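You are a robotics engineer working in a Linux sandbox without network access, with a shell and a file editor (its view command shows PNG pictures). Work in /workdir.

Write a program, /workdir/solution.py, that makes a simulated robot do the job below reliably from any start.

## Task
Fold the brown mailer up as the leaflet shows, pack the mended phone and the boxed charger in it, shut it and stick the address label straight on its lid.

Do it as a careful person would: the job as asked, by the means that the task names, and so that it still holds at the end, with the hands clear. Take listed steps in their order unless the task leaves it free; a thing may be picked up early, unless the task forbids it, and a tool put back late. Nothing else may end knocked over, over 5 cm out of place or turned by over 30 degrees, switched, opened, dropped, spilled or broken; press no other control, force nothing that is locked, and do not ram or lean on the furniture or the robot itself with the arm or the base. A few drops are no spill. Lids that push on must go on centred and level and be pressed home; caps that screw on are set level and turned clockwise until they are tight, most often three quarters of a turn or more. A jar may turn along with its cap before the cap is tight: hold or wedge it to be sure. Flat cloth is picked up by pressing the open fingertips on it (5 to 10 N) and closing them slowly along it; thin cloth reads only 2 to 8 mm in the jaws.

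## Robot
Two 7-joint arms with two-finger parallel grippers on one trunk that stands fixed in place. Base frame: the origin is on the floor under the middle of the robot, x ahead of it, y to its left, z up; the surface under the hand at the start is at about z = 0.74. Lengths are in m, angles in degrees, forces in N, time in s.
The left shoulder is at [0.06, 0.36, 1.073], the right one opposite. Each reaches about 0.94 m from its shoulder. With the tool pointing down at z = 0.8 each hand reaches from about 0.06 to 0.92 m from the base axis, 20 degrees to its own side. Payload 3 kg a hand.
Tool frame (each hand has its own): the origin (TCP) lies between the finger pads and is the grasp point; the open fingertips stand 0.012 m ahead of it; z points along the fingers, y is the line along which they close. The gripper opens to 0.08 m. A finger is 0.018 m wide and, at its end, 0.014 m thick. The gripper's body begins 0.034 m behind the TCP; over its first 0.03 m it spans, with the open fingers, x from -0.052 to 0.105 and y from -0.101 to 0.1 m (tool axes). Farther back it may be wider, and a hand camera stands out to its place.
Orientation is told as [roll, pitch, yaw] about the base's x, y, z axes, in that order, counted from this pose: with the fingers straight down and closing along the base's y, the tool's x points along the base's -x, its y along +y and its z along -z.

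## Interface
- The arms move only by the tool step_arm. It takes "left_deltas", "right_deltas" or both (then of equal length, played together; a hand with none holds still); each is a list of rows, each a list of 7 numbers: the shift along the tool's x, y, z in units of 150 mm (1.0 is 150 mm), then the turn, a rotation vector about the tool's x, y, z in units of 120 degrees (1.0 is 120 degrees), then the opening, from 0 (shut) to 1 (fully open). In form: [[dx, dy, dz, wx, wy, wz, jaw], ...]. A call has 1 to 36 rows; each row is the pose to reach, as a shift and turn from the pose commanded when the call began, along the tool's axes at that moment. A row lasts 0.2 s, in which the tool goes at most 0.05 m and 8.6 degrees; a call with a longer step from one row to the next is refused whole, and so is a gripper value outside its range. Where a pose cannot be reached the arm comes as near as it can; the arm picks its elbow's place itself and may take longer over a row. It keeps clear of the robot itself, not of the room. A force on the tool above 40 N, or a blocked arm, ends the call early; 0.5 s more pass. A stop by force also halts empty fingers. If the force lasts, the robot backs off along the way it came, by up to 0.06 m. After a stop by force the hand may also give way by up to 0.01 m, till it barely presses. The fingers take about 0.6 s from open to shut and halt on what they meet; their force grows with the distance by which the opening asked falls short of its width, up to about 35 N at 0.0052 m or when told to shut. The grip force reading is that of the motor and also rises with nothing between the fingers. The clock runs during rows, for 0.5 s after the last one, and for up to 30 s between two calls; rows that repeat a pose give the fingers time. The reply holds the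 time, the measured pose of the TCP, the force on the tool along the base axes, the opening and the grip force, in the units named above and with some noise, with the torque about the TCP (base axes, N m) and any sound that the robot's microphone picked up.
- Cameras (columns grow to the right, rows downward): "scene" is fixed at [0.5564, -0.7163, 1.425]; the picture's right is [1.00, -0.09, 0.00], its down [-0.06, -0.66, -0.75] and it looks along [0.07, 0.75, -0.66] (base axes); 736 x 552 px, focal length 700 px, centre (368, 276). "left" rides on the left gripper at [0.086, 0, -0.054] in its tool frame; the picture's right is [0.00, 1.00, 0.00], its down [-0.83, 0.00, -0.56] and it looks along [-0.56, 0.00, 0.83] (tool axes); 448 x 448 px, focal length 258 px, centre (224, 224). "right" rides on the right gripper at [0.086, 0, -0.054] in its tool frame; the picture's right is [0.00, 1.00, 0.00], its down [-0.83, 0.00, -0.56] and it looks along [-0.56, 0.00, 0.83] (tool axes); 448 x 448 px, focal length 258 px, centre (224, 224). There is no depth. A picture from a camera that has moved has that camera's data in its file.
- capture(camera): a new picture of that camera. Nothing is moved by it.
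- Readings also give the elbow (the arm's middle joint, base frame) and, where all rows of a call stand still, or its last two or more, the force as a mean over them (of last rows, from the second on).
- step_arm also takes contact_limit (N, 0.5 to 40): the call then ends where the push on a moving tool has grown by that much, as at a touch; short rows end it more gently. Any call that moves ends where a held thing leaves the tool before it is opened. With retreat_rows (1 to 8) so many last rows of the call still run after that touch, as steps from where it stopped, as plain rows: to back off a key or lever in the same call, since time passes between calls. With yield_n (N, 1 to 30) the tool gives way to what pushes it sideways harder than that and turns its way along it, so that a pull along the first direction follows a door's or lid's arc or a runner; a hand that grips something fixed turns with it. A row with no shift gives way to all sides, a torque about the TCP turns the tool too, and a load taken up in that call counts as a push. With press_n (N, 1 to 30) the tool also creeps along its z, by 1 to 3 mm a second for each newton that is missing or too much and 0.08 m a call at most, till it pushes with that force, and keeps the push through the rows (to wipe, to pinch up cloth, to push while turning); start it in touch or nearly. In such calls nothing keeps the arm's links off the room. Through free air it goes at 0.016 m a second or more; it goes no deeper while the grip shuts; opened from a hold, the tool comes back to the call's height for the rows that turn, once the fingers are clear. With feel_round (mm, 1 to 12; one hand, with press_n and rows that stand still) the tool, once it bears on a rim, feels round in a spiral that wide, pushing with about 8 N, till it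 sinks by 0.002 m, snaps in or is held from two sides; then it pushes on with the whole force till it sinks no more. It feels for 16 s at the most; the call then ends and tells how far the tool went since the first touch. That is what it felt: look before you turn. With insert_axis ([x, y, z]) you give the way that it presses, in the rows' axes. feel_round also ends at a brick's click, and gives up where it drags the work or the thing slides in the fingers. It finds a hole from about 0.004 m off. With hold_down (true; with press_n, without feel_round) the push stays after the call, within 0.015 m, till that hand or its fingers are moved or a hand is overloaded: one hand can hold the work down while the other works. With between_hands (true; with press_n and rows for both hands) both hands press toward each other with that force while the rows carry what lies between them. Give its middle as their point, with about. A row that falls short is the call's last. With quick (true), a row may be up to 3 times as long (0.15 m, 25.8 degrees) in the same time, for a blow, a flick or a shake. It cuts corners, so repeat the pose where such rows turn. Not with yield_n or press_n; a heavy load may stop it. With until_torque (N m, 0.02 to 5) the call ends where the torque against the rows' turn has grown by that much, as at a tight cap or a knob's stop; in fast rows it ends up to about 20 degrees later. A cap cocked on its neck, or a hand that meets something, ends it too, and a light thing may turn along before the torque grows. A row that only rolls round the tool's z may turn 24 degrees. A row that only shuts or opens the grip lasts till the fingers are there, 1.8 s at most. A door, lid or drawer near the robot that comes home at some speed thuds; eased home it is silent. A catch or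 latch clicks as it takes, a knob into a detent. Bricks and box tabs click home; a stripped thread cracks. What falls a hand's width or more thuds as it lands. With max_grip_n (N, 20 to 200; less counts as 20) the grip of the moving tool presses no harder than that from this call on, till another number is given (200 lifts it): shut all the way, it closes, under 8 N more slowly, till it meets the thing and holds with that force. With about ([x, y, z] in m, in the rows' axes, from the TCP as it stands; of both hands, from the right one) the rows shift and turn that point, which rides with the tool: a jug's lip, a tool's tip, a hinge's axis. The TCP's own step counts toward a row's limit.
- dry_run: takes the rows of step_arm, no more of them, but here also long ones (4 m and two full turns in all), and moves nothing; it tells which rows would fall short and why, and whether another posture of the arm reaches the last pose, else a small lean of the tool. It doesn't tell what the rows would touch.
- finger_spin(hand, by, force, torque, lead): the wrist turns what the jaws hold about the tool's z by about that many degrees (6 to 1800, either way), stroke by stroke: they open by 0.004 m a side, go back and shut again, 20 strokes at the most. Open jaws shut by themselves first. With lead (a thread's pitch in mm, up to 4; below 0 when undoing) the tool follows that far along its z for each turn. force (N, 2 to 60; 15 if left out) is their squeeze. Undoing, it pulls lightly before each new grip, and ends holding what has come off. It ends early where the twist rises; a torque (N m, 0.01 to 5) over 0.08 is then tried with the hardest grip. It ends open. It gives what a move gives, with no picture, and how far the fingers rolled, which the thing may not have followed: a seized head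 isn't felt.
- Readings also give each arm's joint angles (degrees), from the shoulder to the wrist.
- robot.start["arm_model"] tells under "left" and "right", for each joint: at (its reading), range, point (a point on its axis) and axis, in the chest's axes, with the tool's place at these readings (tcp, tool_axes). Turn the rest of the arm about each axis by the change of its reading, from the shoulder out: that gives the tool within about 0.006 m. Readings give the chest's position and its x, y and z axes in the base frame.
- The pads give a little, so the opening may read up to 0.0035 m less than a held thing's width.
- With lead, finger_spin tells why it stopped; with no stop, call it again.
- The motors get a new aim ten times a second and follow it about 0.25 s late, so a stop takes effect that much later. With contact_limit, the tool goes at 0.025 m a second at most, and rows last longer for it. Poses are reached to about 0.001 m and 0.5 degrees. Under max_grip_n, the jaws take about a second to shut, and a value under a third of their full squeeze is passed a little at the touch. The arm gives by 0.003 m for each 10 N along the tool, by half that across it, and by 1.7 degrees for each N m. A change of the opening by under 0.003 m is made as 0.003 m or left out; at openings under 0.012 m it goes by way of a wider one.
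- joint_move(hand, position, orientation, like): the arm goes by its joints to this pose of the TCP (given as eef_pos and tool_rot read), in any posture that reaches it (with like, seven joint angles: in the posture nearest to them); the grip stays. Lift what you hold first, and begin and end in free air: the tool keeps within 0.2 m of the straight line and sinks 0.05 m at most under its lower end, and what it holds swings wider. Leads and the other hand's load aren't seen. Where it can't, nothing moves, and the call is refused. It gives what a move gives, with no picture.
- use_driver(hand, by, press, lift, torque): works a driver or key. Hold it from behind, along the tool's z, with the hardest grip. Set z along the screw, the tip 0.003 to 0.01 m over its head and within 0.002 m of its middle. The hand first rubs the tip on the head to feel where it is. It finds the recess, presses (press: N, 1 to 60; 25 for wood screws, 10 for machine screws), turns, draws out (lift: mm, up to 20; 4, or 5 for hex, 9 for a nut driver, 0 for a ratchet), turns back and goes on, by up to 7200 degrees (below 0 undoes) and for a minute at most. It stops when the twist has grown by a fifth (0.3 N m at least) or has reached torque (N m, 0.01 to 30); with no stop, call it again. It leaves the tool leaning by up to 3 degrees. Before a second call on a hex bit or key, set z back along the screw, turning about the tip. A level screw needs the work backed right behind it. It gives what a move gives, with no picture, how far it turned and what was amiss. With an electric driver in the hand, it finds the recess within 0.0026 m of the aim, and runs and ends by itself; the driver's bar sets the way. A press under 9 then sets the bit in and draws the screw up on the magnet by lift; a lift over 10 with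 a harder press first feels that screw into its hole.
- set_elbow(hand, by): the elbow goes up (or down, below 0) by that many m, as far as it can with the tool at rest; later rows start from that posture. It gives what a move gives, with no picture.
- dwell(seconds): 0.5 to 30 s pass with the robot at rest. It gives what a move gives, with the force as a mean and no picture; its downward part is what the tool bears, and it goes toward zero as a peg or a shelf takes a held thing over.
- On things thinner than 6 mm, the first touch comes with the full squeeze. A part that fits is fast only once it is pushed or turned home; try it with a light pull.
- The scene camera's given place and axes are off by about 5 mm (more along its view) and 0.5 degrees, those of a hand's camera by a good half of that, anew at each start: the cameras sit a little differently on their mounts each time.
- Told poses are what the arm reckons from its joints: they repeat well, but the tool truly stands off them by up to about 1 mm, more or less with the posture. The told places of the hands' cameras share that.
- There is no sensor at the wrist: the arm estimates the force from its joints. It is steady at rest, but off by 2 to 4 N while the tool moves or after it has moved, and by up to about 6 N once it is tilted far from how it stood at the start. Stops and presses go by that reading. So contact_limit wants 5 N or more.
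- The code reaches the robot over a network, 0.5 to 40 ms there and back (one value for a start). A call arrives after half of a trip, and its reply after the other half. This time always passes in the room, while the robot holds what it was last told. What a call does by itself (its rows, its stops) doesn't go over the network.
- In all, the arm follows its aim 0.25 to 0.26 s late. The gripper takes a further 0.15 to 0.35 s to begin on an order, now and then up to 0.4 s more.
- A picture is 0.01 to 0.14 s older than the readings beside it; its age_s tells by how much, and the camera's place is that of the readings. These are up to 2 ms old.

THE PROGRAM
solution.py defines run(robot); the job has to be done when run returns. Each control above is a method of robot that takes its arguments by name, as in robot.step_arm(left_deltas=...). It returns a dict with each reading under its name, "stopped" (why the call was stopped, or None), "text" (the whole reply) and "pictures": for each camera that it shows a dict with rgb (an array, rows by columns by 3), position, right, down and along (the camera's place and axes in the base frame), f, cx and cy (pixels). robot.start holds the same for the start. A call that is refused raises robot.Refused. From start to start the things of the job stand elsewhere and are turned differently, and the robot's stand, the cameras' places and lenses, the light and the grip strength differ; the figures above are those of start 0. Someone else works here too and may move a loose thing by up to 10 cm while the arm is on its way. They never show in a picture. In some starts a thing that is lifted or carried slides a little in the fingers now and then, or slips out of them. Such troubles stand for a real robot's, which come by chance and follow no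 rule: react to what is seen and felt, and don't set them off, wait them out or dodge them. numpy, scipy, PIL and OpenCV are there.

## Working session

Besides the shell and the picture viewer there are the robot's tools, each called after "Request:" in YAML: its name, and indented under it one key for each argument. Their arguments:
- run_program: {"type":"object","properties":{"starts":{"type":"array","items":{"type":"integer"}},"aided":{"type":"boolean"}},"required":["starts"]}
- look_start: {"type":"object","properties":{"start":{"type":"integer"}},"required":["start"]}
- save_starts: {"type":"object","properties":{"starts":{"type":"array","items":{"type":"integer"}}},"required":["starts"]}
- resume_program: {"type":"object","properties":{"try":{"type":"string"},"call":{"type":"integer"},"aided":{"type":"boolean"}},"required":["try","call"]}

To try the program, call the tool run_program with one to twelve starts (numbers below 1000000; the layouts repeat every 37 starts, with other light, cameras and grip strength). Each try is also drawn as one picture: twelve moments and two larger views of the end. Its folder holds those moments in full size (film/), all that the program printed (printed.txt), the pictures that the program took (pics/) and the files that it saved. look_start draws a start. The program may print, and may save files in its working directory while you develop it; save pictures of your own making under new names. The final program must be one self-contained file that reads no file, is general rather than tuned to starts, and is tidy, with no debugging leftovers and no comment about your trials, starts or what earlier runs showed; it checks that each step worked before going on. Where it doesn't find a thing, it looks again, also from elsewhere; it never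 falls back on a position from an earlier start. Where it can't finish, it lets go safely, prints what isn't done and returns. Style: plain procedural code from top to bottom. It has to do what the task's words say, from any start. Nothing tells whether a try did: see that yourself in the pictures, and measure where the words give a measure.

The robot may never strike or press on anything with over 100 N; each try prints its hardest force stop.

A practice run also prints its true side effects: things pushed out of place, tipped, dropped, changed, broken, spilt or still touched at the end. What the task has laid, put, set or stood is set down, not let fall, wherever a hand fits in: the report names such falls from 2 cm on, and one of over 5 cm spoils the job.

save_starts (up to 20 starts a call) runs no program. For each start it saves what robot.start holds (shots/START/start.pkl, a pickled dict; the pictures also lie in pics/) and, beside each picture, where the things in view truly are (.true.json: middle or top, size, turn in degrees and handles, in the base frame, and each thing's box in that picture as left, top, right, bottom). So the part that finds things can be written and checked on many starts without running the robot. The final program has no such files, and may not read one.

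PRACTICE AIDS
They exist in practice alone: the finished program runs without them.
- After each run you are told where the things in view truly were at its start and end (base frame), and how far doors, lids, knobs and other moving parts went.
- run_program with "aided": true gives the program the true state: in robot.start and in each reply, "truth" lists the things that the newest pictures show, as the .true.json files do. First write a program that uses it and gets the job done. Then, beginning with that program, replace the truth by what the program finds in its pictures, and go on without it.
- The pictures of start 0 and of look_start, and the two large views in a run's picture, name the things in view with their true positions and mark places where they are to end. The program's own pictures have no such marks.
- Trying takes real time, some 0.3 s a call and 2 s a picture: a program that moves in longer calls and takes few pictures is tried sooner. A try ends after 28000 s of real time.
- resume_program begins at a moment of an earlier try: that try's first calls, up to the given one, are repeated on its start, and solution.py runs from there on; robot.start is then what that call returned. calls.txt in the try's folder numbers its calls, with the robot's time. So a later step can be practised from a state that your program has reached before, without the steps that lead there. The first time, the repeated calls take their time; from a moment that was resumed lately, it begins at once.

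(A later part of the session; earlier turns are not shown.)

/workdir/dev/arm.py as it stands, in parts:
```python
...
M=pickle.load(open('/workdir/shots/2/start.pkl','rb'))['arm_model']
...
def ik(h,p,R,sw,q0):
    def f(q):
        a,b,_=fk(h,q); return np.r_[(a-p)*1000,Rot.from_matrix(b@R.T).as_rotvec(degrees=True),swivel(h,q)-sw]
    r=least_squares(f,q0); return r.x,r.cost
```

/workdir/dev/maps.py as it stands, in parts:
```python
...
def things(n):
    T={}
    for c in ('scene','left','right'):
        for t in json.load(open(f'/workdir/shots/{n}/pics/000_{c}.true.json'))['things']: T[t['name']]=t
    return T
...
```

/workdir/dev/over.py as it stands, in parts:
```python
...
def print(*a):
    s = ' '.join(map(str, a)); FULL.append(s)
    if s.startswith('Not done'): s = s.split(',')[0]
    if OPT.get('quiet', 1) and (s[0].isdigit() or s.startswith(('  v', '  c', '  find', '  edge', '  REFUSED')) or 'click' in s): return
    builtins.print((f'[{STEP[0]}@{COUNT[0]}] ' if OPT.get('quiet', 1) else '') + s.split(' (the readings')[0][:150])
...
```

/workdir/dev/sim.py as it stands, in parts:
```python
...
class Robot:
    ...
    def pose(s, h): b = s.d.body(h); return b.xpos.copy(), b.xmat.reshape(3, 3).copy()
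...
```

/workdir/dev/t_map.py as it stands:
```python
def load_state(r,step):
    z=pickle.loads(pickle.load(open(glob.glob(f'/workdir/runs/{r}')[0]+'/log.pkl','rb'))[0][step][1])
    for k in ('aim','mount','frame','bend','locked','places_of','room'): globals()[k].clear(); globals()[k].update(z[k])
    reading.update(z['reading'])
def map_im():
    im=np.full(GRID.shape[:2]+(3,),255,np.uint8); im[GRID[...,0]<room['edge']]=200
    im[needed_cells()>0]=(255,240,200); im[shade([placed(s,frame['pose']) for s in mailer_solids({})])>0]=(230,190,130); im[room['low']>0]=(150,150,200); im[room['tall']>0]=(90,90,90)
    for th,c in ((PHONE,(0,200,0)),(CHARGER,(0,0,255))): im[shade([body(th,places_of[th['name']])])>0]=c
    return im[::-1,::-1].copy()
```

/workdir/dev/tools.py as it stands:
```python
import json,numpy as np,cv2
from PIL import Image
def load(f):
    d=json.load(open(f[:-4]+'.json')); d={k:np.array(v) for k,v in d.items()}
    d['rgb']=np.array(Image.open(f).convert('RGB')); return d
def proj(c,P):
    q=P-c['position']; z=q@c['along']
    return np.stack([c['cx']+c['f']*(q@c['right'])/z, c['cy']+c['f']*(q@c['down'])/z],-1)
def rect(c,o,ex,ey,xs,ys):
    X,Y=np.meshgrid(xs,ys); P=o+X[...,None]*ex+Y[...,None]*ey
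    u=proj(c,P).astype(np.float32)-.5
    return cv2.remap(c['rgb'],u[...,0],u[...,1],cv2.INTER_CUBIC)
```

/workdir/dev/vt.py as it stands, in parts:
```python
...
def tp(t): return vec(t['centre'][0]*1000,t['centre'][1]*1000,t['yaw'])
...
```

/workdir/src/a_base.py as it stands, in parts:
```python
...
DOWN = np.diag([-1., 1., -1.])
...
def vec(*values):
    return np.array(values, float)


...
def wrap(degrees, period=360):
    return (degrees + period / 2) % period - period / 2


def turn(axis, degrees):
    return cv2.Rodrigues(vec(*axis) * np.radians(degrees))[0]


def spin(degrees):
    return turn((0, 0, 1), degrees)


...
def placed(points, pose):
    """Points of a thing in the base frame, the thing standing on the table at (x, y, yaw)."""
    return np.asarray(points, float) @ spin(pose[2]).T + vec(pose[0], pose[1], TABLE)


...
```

```bash
cd /workdir && cat dev/arm.py dev/kin.py; cat dev/maps.py | head -30; cat dev/t_park.py
```

```text
import numpy as np, pickle
from scipy.spatial.transform import Rotation as Rot
from scipy.optimize import least_squares
M=pickle.load(open('/workdir/shots/2/start.pkl','rb'))['arm_model']
C=np.array([0,0,1.073])
def fk(h,q):
    m=M[h]; R=np.eye(3); t=np.zeros(3); pts=[]
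    for a,p,ax,x in zip(m['at'],m['point'],m['axis'],q):
        p=np.array(p); pts.append(R@p+t+C); r=Rot.from_rotvec(np.array(ax)*np.radians(x-a)).as_matrix()
        t=t+R@(p-r@p); R=R@r
    return R@np.array(m['tcp'])+t+C, R@np.array(m['tool_axes']).T, np.array(pts)
def swivel(h,q):
    P=fk(h,q)[2]; s,e,w=P[0],P[3],P[4]; u=(w-s)/np.linalg.norm(w-s); up=np.array([0,0,1.])-u*u[2]; up/=np.linalg.norm(up); v=e-s
    return np.degrees(np.arctan2(v@np.cross(u,up),v@up))*(1 if h=='right' else -1)
def ik(h,p,R,sw,q0):
    def f(q):
        a,b,_=fk(h,q); return np.r_[(a-p)*1000,Rot.from_matrix(b@R.T).as_rotvec(degrees=True),swivel(h,q)-sw]
    r=least_squares(f,q0); return r.x,r.cost
"""kinematic pass: collects every commanded pose of the sequence in the mailer frame"""
import sys; sys.path.insert(0,'/workdir/dev')
import sim, arm
for f in ('core','dbg','x','fold','lid'): exec(compile(open(f'/workdir/dev/{f}.py').read(),f,'exec'))
POSES=[]; STEP=['']
def move(ways, step=40., swing=8., **o):
    for h,w in ways.items():
        rows=rows_along(h,w,step,swing)
        if 'contact_limit' in o: rows=rows[:max(1,int(len(rows)*.57))]
        POSES.extend((STEP[0],h,*r) for r in rows); aim[h]=rows[-1]
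    return 'x' if 'contact_limit' in o else None
def cross(h,p,R): aim[h]=(p,R,aim[h][2])
def state(*a,**k): pass
fine=mark=true_frame=state
def measured(h): return aim[h][:2]
def force(h): return np.zeros(3)
class Rb:
    def dwell(s,**k): return {}
robot=Rb(); reading['text']='click'
frame.update(origin=vec(0,0,0),axes=np.eye(3))
for h in NAME: aim[h]=at(h,(200,0,250),0)
import io,contextlib
with contextlib.redirect_stdout(io.StringIO()):
  for s in '''pin_side(LEFT) flip_back_ear(RIGHT) pin_side(RIGHT) flip_back_ear(LEFT) fold_front_wall() grip_front_wall(LEFT) fold_front_ear(RIGHT) grip_front_wall(RIGHT) fold_front_ear(LEFT)
    flip_inner_wall(RIGHT) raise_back_wall() lift_outer_wall(RIGHT) hold_back_wall() lock_side(RIGHT) pin_wall_top(RIGHT) flip_inner_wall(LEFT) lift_outer_wall(LEFT) lock_side(LEFT) crease_wing(LEFT) pin_wall_top(LEFT) crease_wing(RIGHT) crease_tuck(RIGHT) pin_wall_top(LEFT,-44,25) stand_lid_up(RIGHT) guide_wings_in() tuck_in(RIGHT)'''.split():
    STEP[0]=s; eval(s)
H=np.array(sum(sim.HAND.values(),[]),float)
def hull(p,R,o): return np.r_[H,[(x,s*(y+o/2),z) for v in sim.FING.values() for x,y,z in v for s in (1,-1)]]@R.T+p
exec(sys.argv[1])
import sys,json,numpy as np,cv2; sys.path.insert(0,'/workdir/dev')
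from tools import *; from sim import PAN
def things(n):
    T={}
    for c in ('scene','left','right'):
        for t in json.load(open(f'/workdir/shots/{n}/pics/000_{c}.true.json'))['things']: T[t['name']]=t
    return T
if __name__=='__main__':
  out=[];k=.0036
  ys=np.arange(.62,-.62,-k); xs=np.arange(1.1,.28,-k)
  for n in range(int(sys.argv[1]),int(sys.argv[2])):
    im=np.zeros((len(xs),len(ys),3),np.uint8)
    for c in ('left','right','scene'):
        C=load(f'/workdir/shots/{n}/pics/000_{c}.png')
        if c!='scene': C['rgb'][290:]=0
        a=rect(C,np.array([0,0,.74]),np.array([0,1.,0]),np.array([1.,0,0]),ys,xs); m=(a.sum(2)>0)&((im.sum(2)==0)); im[m]=a[m]
    im=im[...,::-1].copy(); px=lambda P:np.int32(np.c_[(.62-P[:,1])/k,(1.1-P[:,0])/k])
    for nm,t in things(n).items():
        if 'size' not in t or 'centre' not in t: continue
        a=np.radians(t['yaw']);R=np.array([[np.cos(a),-np.sin(a)],[np.sin(a),np.cos(a)]])
        if nm=='brown mailer':
            for p in PAN.values():
                for q in p[4]: cv2.polylines(im,[px(np.array(q)@R.T/1000+t['centre'][:2])],1,(255,255,255))
        else: cv2.polylines(im,[px(np.array([(1,1),(1,-1),(-1,-1),(-1,1)])*t['size'][:2]/2@R.T+t['centre'][:2])],1,(0,255,0) if nm[:4] in('mend','boxe') else (0,255,255) if 'label' in nm else (255,0,255))
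    cv2.putText(im,str(n),(3,15),0,.6,(0,0,255),2); out.append(im)
  out+=[out[0]*0]*(-len(out)%5); cv2.imwrite('/workdir/view/a.png',np.vstack([np.hstack(out[i:i+5]) for i in range(0,len(out),5)]))
exec(open('dev/t_map.py').read())
ims=[]
for s in STARTS:
    load_state(s,1); out=f'{s}'
    for th in (PHONE,CHARGER):
        if in_the_way(th,10):
            places_of[th['name']]=plan_parking(th); out+=' moved'
        p=places_of[th['name']]; out+=f' {th["name"]} {((p[:2]-room["goal"][:2])@spin(room["goal"][2])[:2,:2]).round()} {in_the_way(th,-3):d}{in_the_way(th,5):d} r{np.hypot(p[0]-60,p[1]-360):.0f}'
    print(out); ims.append(map_im())
sheet(ims,3)
```

```bash
cd /workdir && cat dev/t_map.py; cat > dev/t_lab.py <<'E'
import sys; sys.path.insert(0,'/workdir/dev')
import arm
from maps import things
for f in ('f_fold','g_lid'): exec(open(f'/workdir/src/{f}.py').read())
RG=np.array(arm.M['right']['range'])
def margins(p,R,h='right',sws=range(-30,121,15)):
    out=[]; q=vec(-50,60,70,130,-90,50,50)
    for sw in sws:
        best=None
        for q0 in (vec(-70,55,75,140,-80,60,0),vec(0,20,10,130,0,40,-45),vec(-40,50,50,140,-150,40,0),vec(-40,50,50,140,120,40,-100)):
            x,c=arm.ik(h,p/1000,R,sw,q0)
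            if c>1e-3: continue
            x=wrap(x-RG.mean(1))+RG.mean(1); m=np.minimum(x-RG[:,0],RG[:,1]-x)
            if best is None or m.min()>best[0]: best=(m.min(),m.argmin()+1,x)
        out.append(best)
    return out
def show(o): return ' '.join('  --  ' if b is None else f'{b[0]:3.0f}/{b[1]} ' for b in o)
E
python3 dev/vt.py "
exec(open('dev/t_lab.py').read())
for s in range(37):
    T=things(s); print(s,tp(T['address label']).round() if 'address label' in T else None,end='; ')
print()
for name,pose,y,z in (('pick28',(436,-397,-102),-23,80),('pick19',(384,-476,-97),-23,80),('lay28',(528,-50,-103),-10,90),('lay',(495,-42,-90),-10,90)):
  for sl in (-40,-20,0,20,40):
    pinch.update(slant=sl,shift=np.zeros(3)); p,R,_=holding_label(vec(*pose),y,z); print(name,sl,(p-210*R[:,2]).round(),show(margins(p,R)))
"
```

```text
def load_state(r,step):
    z=pickle.loads(pickle.load(open(glob.glob(f'/workdir/runs/{r}')[0]+'/log.pkl','rb'))[0][step][1])
    for k in ('aim','mount','frame','bend','locked','places_of','room'): globals()[k].clear(); globals()[k].update(z[k])
    reading.update(z['reading'])
def map_im():
    im=np.full(GRID.shape[:2]+(3,),255,np.uint8); im[GRID[...,0]<room['edge']]=200
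    im[needed_cells()>0]=(255,240,200); im[shade([placed(s,frame['pose']) for s in mailer_solids({})])>0]=(230,190,130); im[room['low']>0]=(150,150,200); im[room['tall']>0]=(90,90,90)
    for th,c in ((PHONE,(0,200,0)),(CHARGER,(0,0,255))): im[shade([body(th,places_of[th['name']])])>0]=c
    return im[::-1,::-1].copy()
0 [ 704. -329.  -78.]; 1 [ 502. -303.  -93.]; 2 [ 684. -370.  -94.]; 3 [ 648. -375.  -91.]; 4 [ 659. -254.  -70.]; 5 [ 497. -406.  -84.]; 6 [ 570. -370.  -98.]; 7 [ 763. -244.  -61.]; 8 [ 651. -333. -117.]; 9 [ 599. -434.  -67.]; 10 [ 598. -279.  -62.]; 11 [ 761. -457.  -76.]; 12 [ 524. -486.  -55.]; 13 [ 653. -420.  -95.]; 14 [ 701. -389. -119.]; 15 [ 542. -293.  -92.]; 16 [ 642. -434.  -72.]; 17 [ 570. -398.  -98.]; 18 [ 672. -424.  -76.]; 19 [ 384. -476.  -97.]; 20 [ 502. -437.  -90.]; 21 [ 720. -388.  -74.]; 22 [ 497. -459.  -59.]; 23 [ 597. -350.  -67.]; 24 [ 687. -350.  -71.]; 25 [ 446. -300. -103.]; 26 [ 553. -334.  -86.]; 27 [ 649. -447. -117.]; 28 [ 436. -397. -102.]; 29 [ 631. -298.  -81.]; 30 [ 625. -474.  -81.]; 31 [ 693. -425.  -95.]; 32 [ 710. -385.  -63.]; 33 [ 786. -457.  -53.]; 34 [ 734. -276. -120.]; 35 [ 666. -348.  -68.]; 36 [ 660. -398.  -97.]; 
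pick28 -40 [ 248. -503.  918.] -13/7   -6/7    0/7    6/7   11/4   13/4   16/4   18/2   10/2    3/2   -5/2 
pick28 -20 [ 231. -431.  940.] -16/7   -2/7    4/4    5/4    7/4    6/5   -3/5  -15/5   -5/5    3/5   -3/2 
pick28 0 [ 236. -354.  947.]  -6/5   -5/5   -5/5   -6/5   -7/5  -10/5  -13/5  -16/5  -13/5  -10/5   -8/5 
pick28 20 [ 262. -282.  940.]  11/4    8/4    6/4    4/4    3/4    1/4   -0/4   -1/4  -12/5   -9/5   -1/4 
pick28 40 [ 307. -224.  918.]  13/4   13/4   13/4   12/4   12/4   11/4    9/4    7/4    6/4  -11/5   -8/2 
pick19 -40 [ 206. -598.  918.]  -4/7   -2/7   -2/7   -3/7   -3/6    5/6    4/4    7/6    5/1   -5/1  -16/1 
pick19 -20 [ 182. -528.  940.]  -5/7    1/4    3/4    5/4    6/4    9/4   16/4   14/4    5/1   -5/1  -16/1 
pick19 0 [ 181. -451.  947.]  -4/4   -3/4  -16/3    0/4    2/4    2/5   -5/5  -15/5   -8/5   -4/1  -13/1 
pick19 20 [ 201. -377.  940.]   0/4   -1/4   -3/4   -4/4   -7/5  -13/5  -12/5   -6/5   -4/4   -3/4   -2/1 
pick19 40 [ 240. -315.  918.]   5/4    3/4    1/4   -0/4   -2/4   -4/4   -5/4   -7/5   -9/5   -5/4   -4/4 
lay28 -40 [ 350. -155.  928.] -16/5  -15/5  -13/5  -12/5  -12/5  -11/5  -11/5  -11/5  -12/5  -13/5  -22/2 
lay28 -20 [335. -83. 950.]  -1/7   18/7   24/5   23/5   21/5   18/5   13/5    6/5   -1/5   -8/5  -21/2 
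lay28 0 [341.  -7. 957.]  43/4   43/4   42/4   41/4   40/4   39/4   34/5   21/2    7/2   -8/2  -22/2 
lay28 20 [369.  65. 950.]  48/4   50/4   51/4   51/4   51/4   46/2   33/2   20/2    6/2   -9/2  -23/2 
lay28 40 [415. 123. 928.]  51/2   58/2   60/2   57/2   50/2   41/2   30/2   18/2    5/2   -9/2  -23/2 
lay -40 [ 346. -185.  928.]  -3/5  -16/7   -2/5   -3/5   -5/5   -8/5  -13/5  -15/5  -10/5   -9/2  -21/2 
lay -20 [ 314. -118.  950.] -15/7    1/5    6/5    8/5    8/5    7/5    4/5    1/5   -4/5   -9/5  -20/2 
lay 0 [303. -42. 957.]  34/7   38/4   36/4   34/4   33/4   31/4   25/5   17/5    7/5   -7/2  -21/2 
lay 20 [314.  34. 950.]  41/4   42/4   42/4   42/4   41/4   41/4   35/2   21/2    7/2   -8/2  -23/2 
lay 40 [346. 101. 928.]  52/4   53/4   54/4   55/4   55/2   44/2   32/2   19/2    5/2   -9/2  -24/2 
```

```bash
cd /workdir && cat > /tmp/t1.py <<'E'
exec(open('dev/t_lab.py').read())
from multiprocessing import Pool
def hl(pose,y,z,tilt,sl):
    R=spin(pose[2])@turn((1,0,0),tilt)@spin(-180)@DOWN@turn((0,1,0),sl); return placed((0,y,z),pose)-12*R[:,2],R
def job(a):
    s,tilt,sl=a; pose=tp(things(s)['address label']); M=[]
    for y,z in ((-56,78),(-23,80),(-7,131)):
        M.append([-99 if b is None else b[0] for b in margins(*hl(pose,y,z,tilt,sl),sws=range(0,91,30))])
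    m=np.min(M,0); return f'{m.max():3.0f}@{m.argmax()*30:<2d}'
SS=(19,28,25,1,5,20,22,12,15,26,6); OP=[(t,sl) for t in (55,45,35) for sl in (-20,0,15,30,45)]
with Pool() as P: r=P.map(job,[(s,*o) for s in SS for o in OP])
print('   ',' '.join(f'{t}/{sl:<3d}' for t,sl in OP))
for i,s in enumerate(SS): print(f'{s:2d} ',' '.join(r[i*len(OP):(i+1)*len(OP)]))
E
nproc; time OMP_NUM_THREADS=1 python3 dev/vt.py "exec(open('/tmp/t1.py').read())"
```

```text
2
    55/-20 55/0   55/15  55/30  55/45  45/-20 45/0   45/15  45/30  45/45  35/-20 35/0   35/15  35/30  35/45 
19    2@30  -2@30  -9@60  -7@0   -1@0    8@60  -4@90  -6@30  -4@0   -1@0    4@60   1@60  -0@0   -1@0    1@0 
28    2@30 -10@30   0@0    5@0   12@0    5@90   1@30   3@0    6@0   12@0    9@60   5@30   7@0    7@0   13@30
25  -12@60   3@0    7@0   14@0   23@30  -6@90   2@30   8@0   13@0   23@60   6@60  11@0   10@0   15@30  24@60
 1    3@0    1@30  12@0   16@0   23@0    9@90  12@30  15@0   17@0   23@0   17@60  15@30  18@0   19@0   25@30
 5   13@30  -3@90  -9@0    8@0   12@0   24@60  10@90   5@60  11@0   13@0   19@60  14@60  13@30  15@0   15@0 
20   17@30   1@0   -5@0   10@0   14@0   24@60  10@90   7@30  13@0   15@0   20@60  15@60  14@30  16@0   17@0 
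22   22@60  11@60  19@30  -0@0  -12@60  23@60  23@60  18@0    0@90  -7@0   25@60  21@60  21@60   9@90   2@30
12   29@60   5@90  27@30  11@0  -14@90  32@60  26@60  23@60   7@90 -14@0   33@60  27@60  27@60  11@60  -4@60
15    4@0    3@30  18@0   22@0   28@0    7@90  14@60  22@0   23@0   29@0   24@60  22@30  24@0   25@0   31@30
26   17@30  -7@90  11@0   19@0   24@0   14@30  10@60  18@30  22@0   25@0   27@60  22@30  26@0   24@0   27@0 
 6    1@0   -0@30  22@0   24@0   30@0    6@90  14@60  25@0   26@0   31@0   28@60  26@30  28@0   28@0   33@30
real	1m42.135s
user	3m20.517s
sys	0m0.102s
```

```bash
cd /workdir; ls; wc -l src/*.py; cat src/a_base.py src/b_motion.py
```

```text
__pycache__
dev
ed.py
lg.py
mk.py
mk.sh
mont.py
pics
pr.sh
runs
shots
solution.py
src
start0
view
  123 src/a_base.py
  129 src/b_motion.py
  163 src/c_vision.py
  245 src/d_find.py
  197 src/e_look.py
  300 src/f_fold.py
  187 src/g_lid.py
   68 src/h_run.py
 1412 total
"""Fold the mailer, pack the phone and the charger, shut the lid and stick the label on it.

Lengths are in mm and angles in degrees. The mailer's frame has its origin on the table under the
middle of the base, X along the base to the right, Y towards the lid and Z up.
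"""
import itertools
import re

import cv2
import numpy as np
from scipy.spatial.transform import Rotation

LEFT, RIGHT = -1, 1
NAME = {LEFT: 'left', RIGHT: 'right'}
DOWN = np.diag([-1., 1., -1.])
STAY = (None, None, None)
TABLE = 740.

robot = None
reading = {}    # the newest readings
aim = {}        # hand: place, rotation and opening that it was last told
mount = {}      # hand: shift and turn by which its camera sits off the told place
frame = {}      # origin and axes of the mailer
bend = {}       # panel: angle at its crease
locked = set()  # panels that can no longer move
unsure = set()  # panels that have been handled since they were last measured
places_of = {}  # name of a thing: its pose where it was last seen
room = {}       # the free space on the table, and the pose in which the mailer is folded
pinch = {}      # how the label sits in the fingers


class Trouble(Exception):
    """A step did not work."""


# ---------------------------------------------------------------- geometry

def vec(*values):
    return np.array(values, float)


def sin(degrees):
    return np.sin(np.radians(degrees))


def cos(degrees):
    return np.cos(np.radians(degrees))


def wrap(degrees, period=360):
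    return (degrees + period / 2) % period - period / 2


def turn(axis, degrees):
    return cv2.Rodrigues(vec(*axis) * np.radians(degrees))[0]


def spin(degrees):
    return turn((0, 0, 1), degrees)


def block(*spans):
    return vec(*itertools.product(*spans))


def patch(xs, ys, z=0, step=12):
    """Points spread over a level rectangle."""
    return block(*[np.linspace(*span, 2 + int(abs(span[1] - span[0]) / step)) for span in (xs, ys)], [z])


def border(width, length, z=0, step=12):
    points = patch((-width / 2, width / 2), (-length / 2, length / 2), z, step)
    return points[(abs(points[:, 0]) == width / 2) | (abs(points[:, 1]) == length / 2)]


def placed(points, pose):
    """Points of a thing in the base frame, the thing standing on the table at (x, y, yaw)."""
    return np.asarray(points, float) @ spin(pose[2]).T + vec(pose[0], pose[1], TABLE)


def set_frame(pose):
    frame.update(pose=vec(*pose), origin=vec(pose[0], pose[1], TABLE), axes=spin(pose[2]))


def world(point):
    return frame['origin'] + frame['axes'] @ np.asarray(point, float)


def local(point):
    return (point - frame['origin']) @ frame['axes']


def both_halves(half):
    return half + [(-x, y) for x, y in half[::-1]]


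# panel: the panel that it hangs on, and its outline, which ends with the crease
PANELS = {'base': (None, both_halves([(-91, 51.5), (-91, -51.5)])),
          'front wall': ('base', both_halves([(-87.5, -51.5), (-87.5, -109.5)])),
          'back wall': ('base', both_halves([(87.5, 51.5), (87.5, 109.4)])),
          'lid': ('back wall', both_halves([(79.5, 109.4), (79.5, 209.1)])),
          'tuck': ('lid', both_halves([(74.5, 209.1), (74.5, 239), (68.6, 253), (54.5, 259)]))}
for half in NAME:
    for panel, parent, outline in (
            ('front ear', 'front wall', [(87.5, -107), (110, -106), (135, -90), (135, -54), (87.5, -54)]),
            ('back ear', 'back wall', [(87.5, 54), (135, 54), (135, 90), (110, 106), (87.5, 107)]),
            ('outer wall', 'base', [(91, -52), (149, -52), (149, 52), (91, 52)]),
            ('wall top', ('outer wall', half), [(149, -48), (155.6, -48), (155.6, 48), (149, 48)]),
            ('inner wall', ('wall top', half), [(155.6, -48), (211.5, -45.5), (211.5, 45.5), (155.6, 48)]),
            ('wing', 'lid', [(79.5, 111), (100, 120), (117, 138), (128, 153), (128, 183), (79.5, 202)])):
        PANELS[panel, half] = parent, [(half * x, y) for x, y in outline[::half]]


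def mailer_solids(angles):
    """Corners of each panel, 3 mm thick, in the mailer's frame."""
    motions, solids = {None: (np.eye(3), np.zeros(3))}, []
    for panel, (parent, outline) in PANELS.items():
        rotation, shift = motions[parent]
        pivot, axis = vec(*outline[0], 1.5), vec(*outline[0], 0) - vec(*outline[-1], 0)
        fold = turn(axis / np.linalg.norm(axis), angles.get(panel, 0))
        rotation, shift = motions[panel] = rotation @ fold, shift + rotation @ (pivot - fold @ pivot)
        solids.append(vec(*[(x, y, z) for z in (0, 3) for x, y in outline]) @ rotation.T + shift)
    return solids


# ---------------------------------------------------------------- moving the hands

def measured(hand):
    rotation = Rotation.from_euler('xyz', reading[NAME[hand] + '_tool_rot'], degrees=True).as_matrix() @ DOWN
    return vec(*reading[NAME[hand] + '_eef_pos']) * 1000, rotation


def gap(hand):
    return reading[NAME[hand] + '_finger_gap'] * 1000


def check(condition, complaint):
    if not condition:
        raise Trouble(complaint)


def rows_along(hand, way, step, swing):
    """Poses from the present aim through the waypoints (place, rotation, opening; None keeps one)."""
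    place, rotation, opening = aim[hand]
    rows = []
    for point in way:
        to, to_rotation, opening = [old if new is None else new for old, new in zip((place, rotation, opening), point)]
        axis = Rotation.from_matrix(rotation.T @ to_rotation).as_rotvec(degrees=True)
        count = max(1, int(np.ceil(max(np.linalg.norm(to - place) / step, np.linalg.norm(axis) / swing) - 1e-6)))
        rows += [(place + share * (to - place), rotation @ turn(axis, share), opening) for share in np.arange(1, count + 1) / count]
        place, rotation = to, to_rotation
    return rows


def go(hand, *way, step=40., swing=8., **options):
    """Move a hand through waypoints. Tells whether a touch that was asked for ended the move."""
    rows, pressing = rows_along(hand, way, step, swing), 'press_n' in options
    while rows:
        place, rotation, _ = aim[hand]
        batch, rows = rows[:36], rows[36:]
        deltas = [np.r_[rotation.T @ (to - place) / 150, Rotation.from_matrix(rotation.T @ to_rotation).as_rotvec(degrees=True) / 120,
                        np.clip(opening / 80, 0, 1)].tolist() for to, to_rotation, opening in batch]
        reading.update(robot.step_arm(**{NAME[hand] + '_deltas': deltas}, **options))
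        stopped = reading['stopped'] or ('a pose is out of reach' if 'out of reach' in reading['text'] else '')
        aim[hand] = (*measured(hand), batch[-1][2]) if stopped or pressing else batch[-1]
        released = re.search(r'row (\d+).*held thing left', stopped)
        if released and (pressing or aim[hand][2] > 0):
            rows = [] if pressing else rows_along(hand, batch[int(released[1]) - 1:] + rows, step, swing)
        elif stopped:
            check('as much as was asked' in stopped, stopped)
            return True
    return False


def at(side, point, camera, lean=(0, 0), finger=(0, 0), opening=0, back=0):
    """Hand pose that puts a point of the fingertips at a point of the mailer's frame.

    All is told for the right side and mirrored for the left. camera: bearing of the hand's camera;
    lean: how far the wrist leans from upright, and its bearing; finger: the tip's point (tool x, y);
    back: how far the hand is drawn back along its fingers.
    """
    mirror = np.diag([side, 1., 1.])
    rotation = turn((-sin(lean[1]), cos(lean[1]), 0), lean[0]) @ spin(camera - 180) @ DOWN
    place = vec(*point) - rotation @ vec(*finger, 12 + back)
    return world(mirror @ place), frame['axes'] @ mirror @ rotation @ np.diag([1., side, 1.]), opening


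def raised(pose, by):
    return pose[0] + vec(0, 0, by), pose[1], pose[2]


def jaws(hand, opening):
    go(hand, (None, None, opening), STAY)


def let_go(hand, opening=40):
    jaws(hand, opening)
    go(hand, raised(aim[hand], 50))


def touch_down(hand, depth, limit=6):
    """Lower the hand slowly till it meets something, and tell how far it went."""
    start = aim[hand][0][2]
    check(go(hand, raised(aim[hand], -depth), step=1., contact_limit=limit), 'the hand met nothing')
    return start - aim[hand][0][2]


def downward(hand):
    return (aim[hand][1].T @ vec(0, 0, -1)).tolist()


def hold_down(hand, newtons):
    go(hand, *[STAY] * 5, press_n=newtons, hold_down=True, insert_axis=downward(hand))


def outward(hand, bearing):
    """A bearing of the base frame as a hand sees it: 0 is to its own side, -90 is towards the robot."""
    return wrap(hand * bearing + 90)


def cross(hand, place, rotation):
    """Swing the arm to a pose in free air, its elbow out and away from the other arm. Tells whether it could."""
    camera = outward(hand, np.degrees(np.arctan2(rotation[1, 0], rotation[0, 0])))
    posture = [-70, 55, 75, 140, -80, 60, float(np.clip(-35 - camera, -200, 110))]
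    angles = Rotation.from_matrix(rotation @ DOWN).as_euler('xyz', degrees=True)
    try:
        reading.update(robot.joint_move(hand=NAME[hand], position=(place / 1000).tolist(), orientation=angles.tolist(), like=posture))
    except robot.Refused:
        return False
    aim[hand] = (*measured(hand), aim[hand][2])
    check(not reading['stopped'], reading['stopped'])
    return True


def rise(hand, height):
    if aim[hand][0][2] < TABLE + height - 15:
        go(hand, *[raised(aim[hand], by) for by in (4, 12, TABLE + height - aim[hand][0][2])])
        aim[hand] = (*measured(hand), aim[hand][2])


def innermost_first():
    return sorted(NAME, key=lambda hand: -hand * aim[hand][0][1])


def travel(hand, pose, height=160):
    """Rise, cross over at a safe height above the table, and sink to the pose."""
    rise(hand, height)
    drop = max(0, TABLE + height - pose[0][2])
    above = raised(pose, drop)
    if cross(hand, *above[:2]) and not drop and abs(aim[hand][2] - pose[2]) < 1:
        return
    go(hand, above, STAY, *[raised(pose, by) for by in (30, 16, 7, 2) if by < drop], pose)
```

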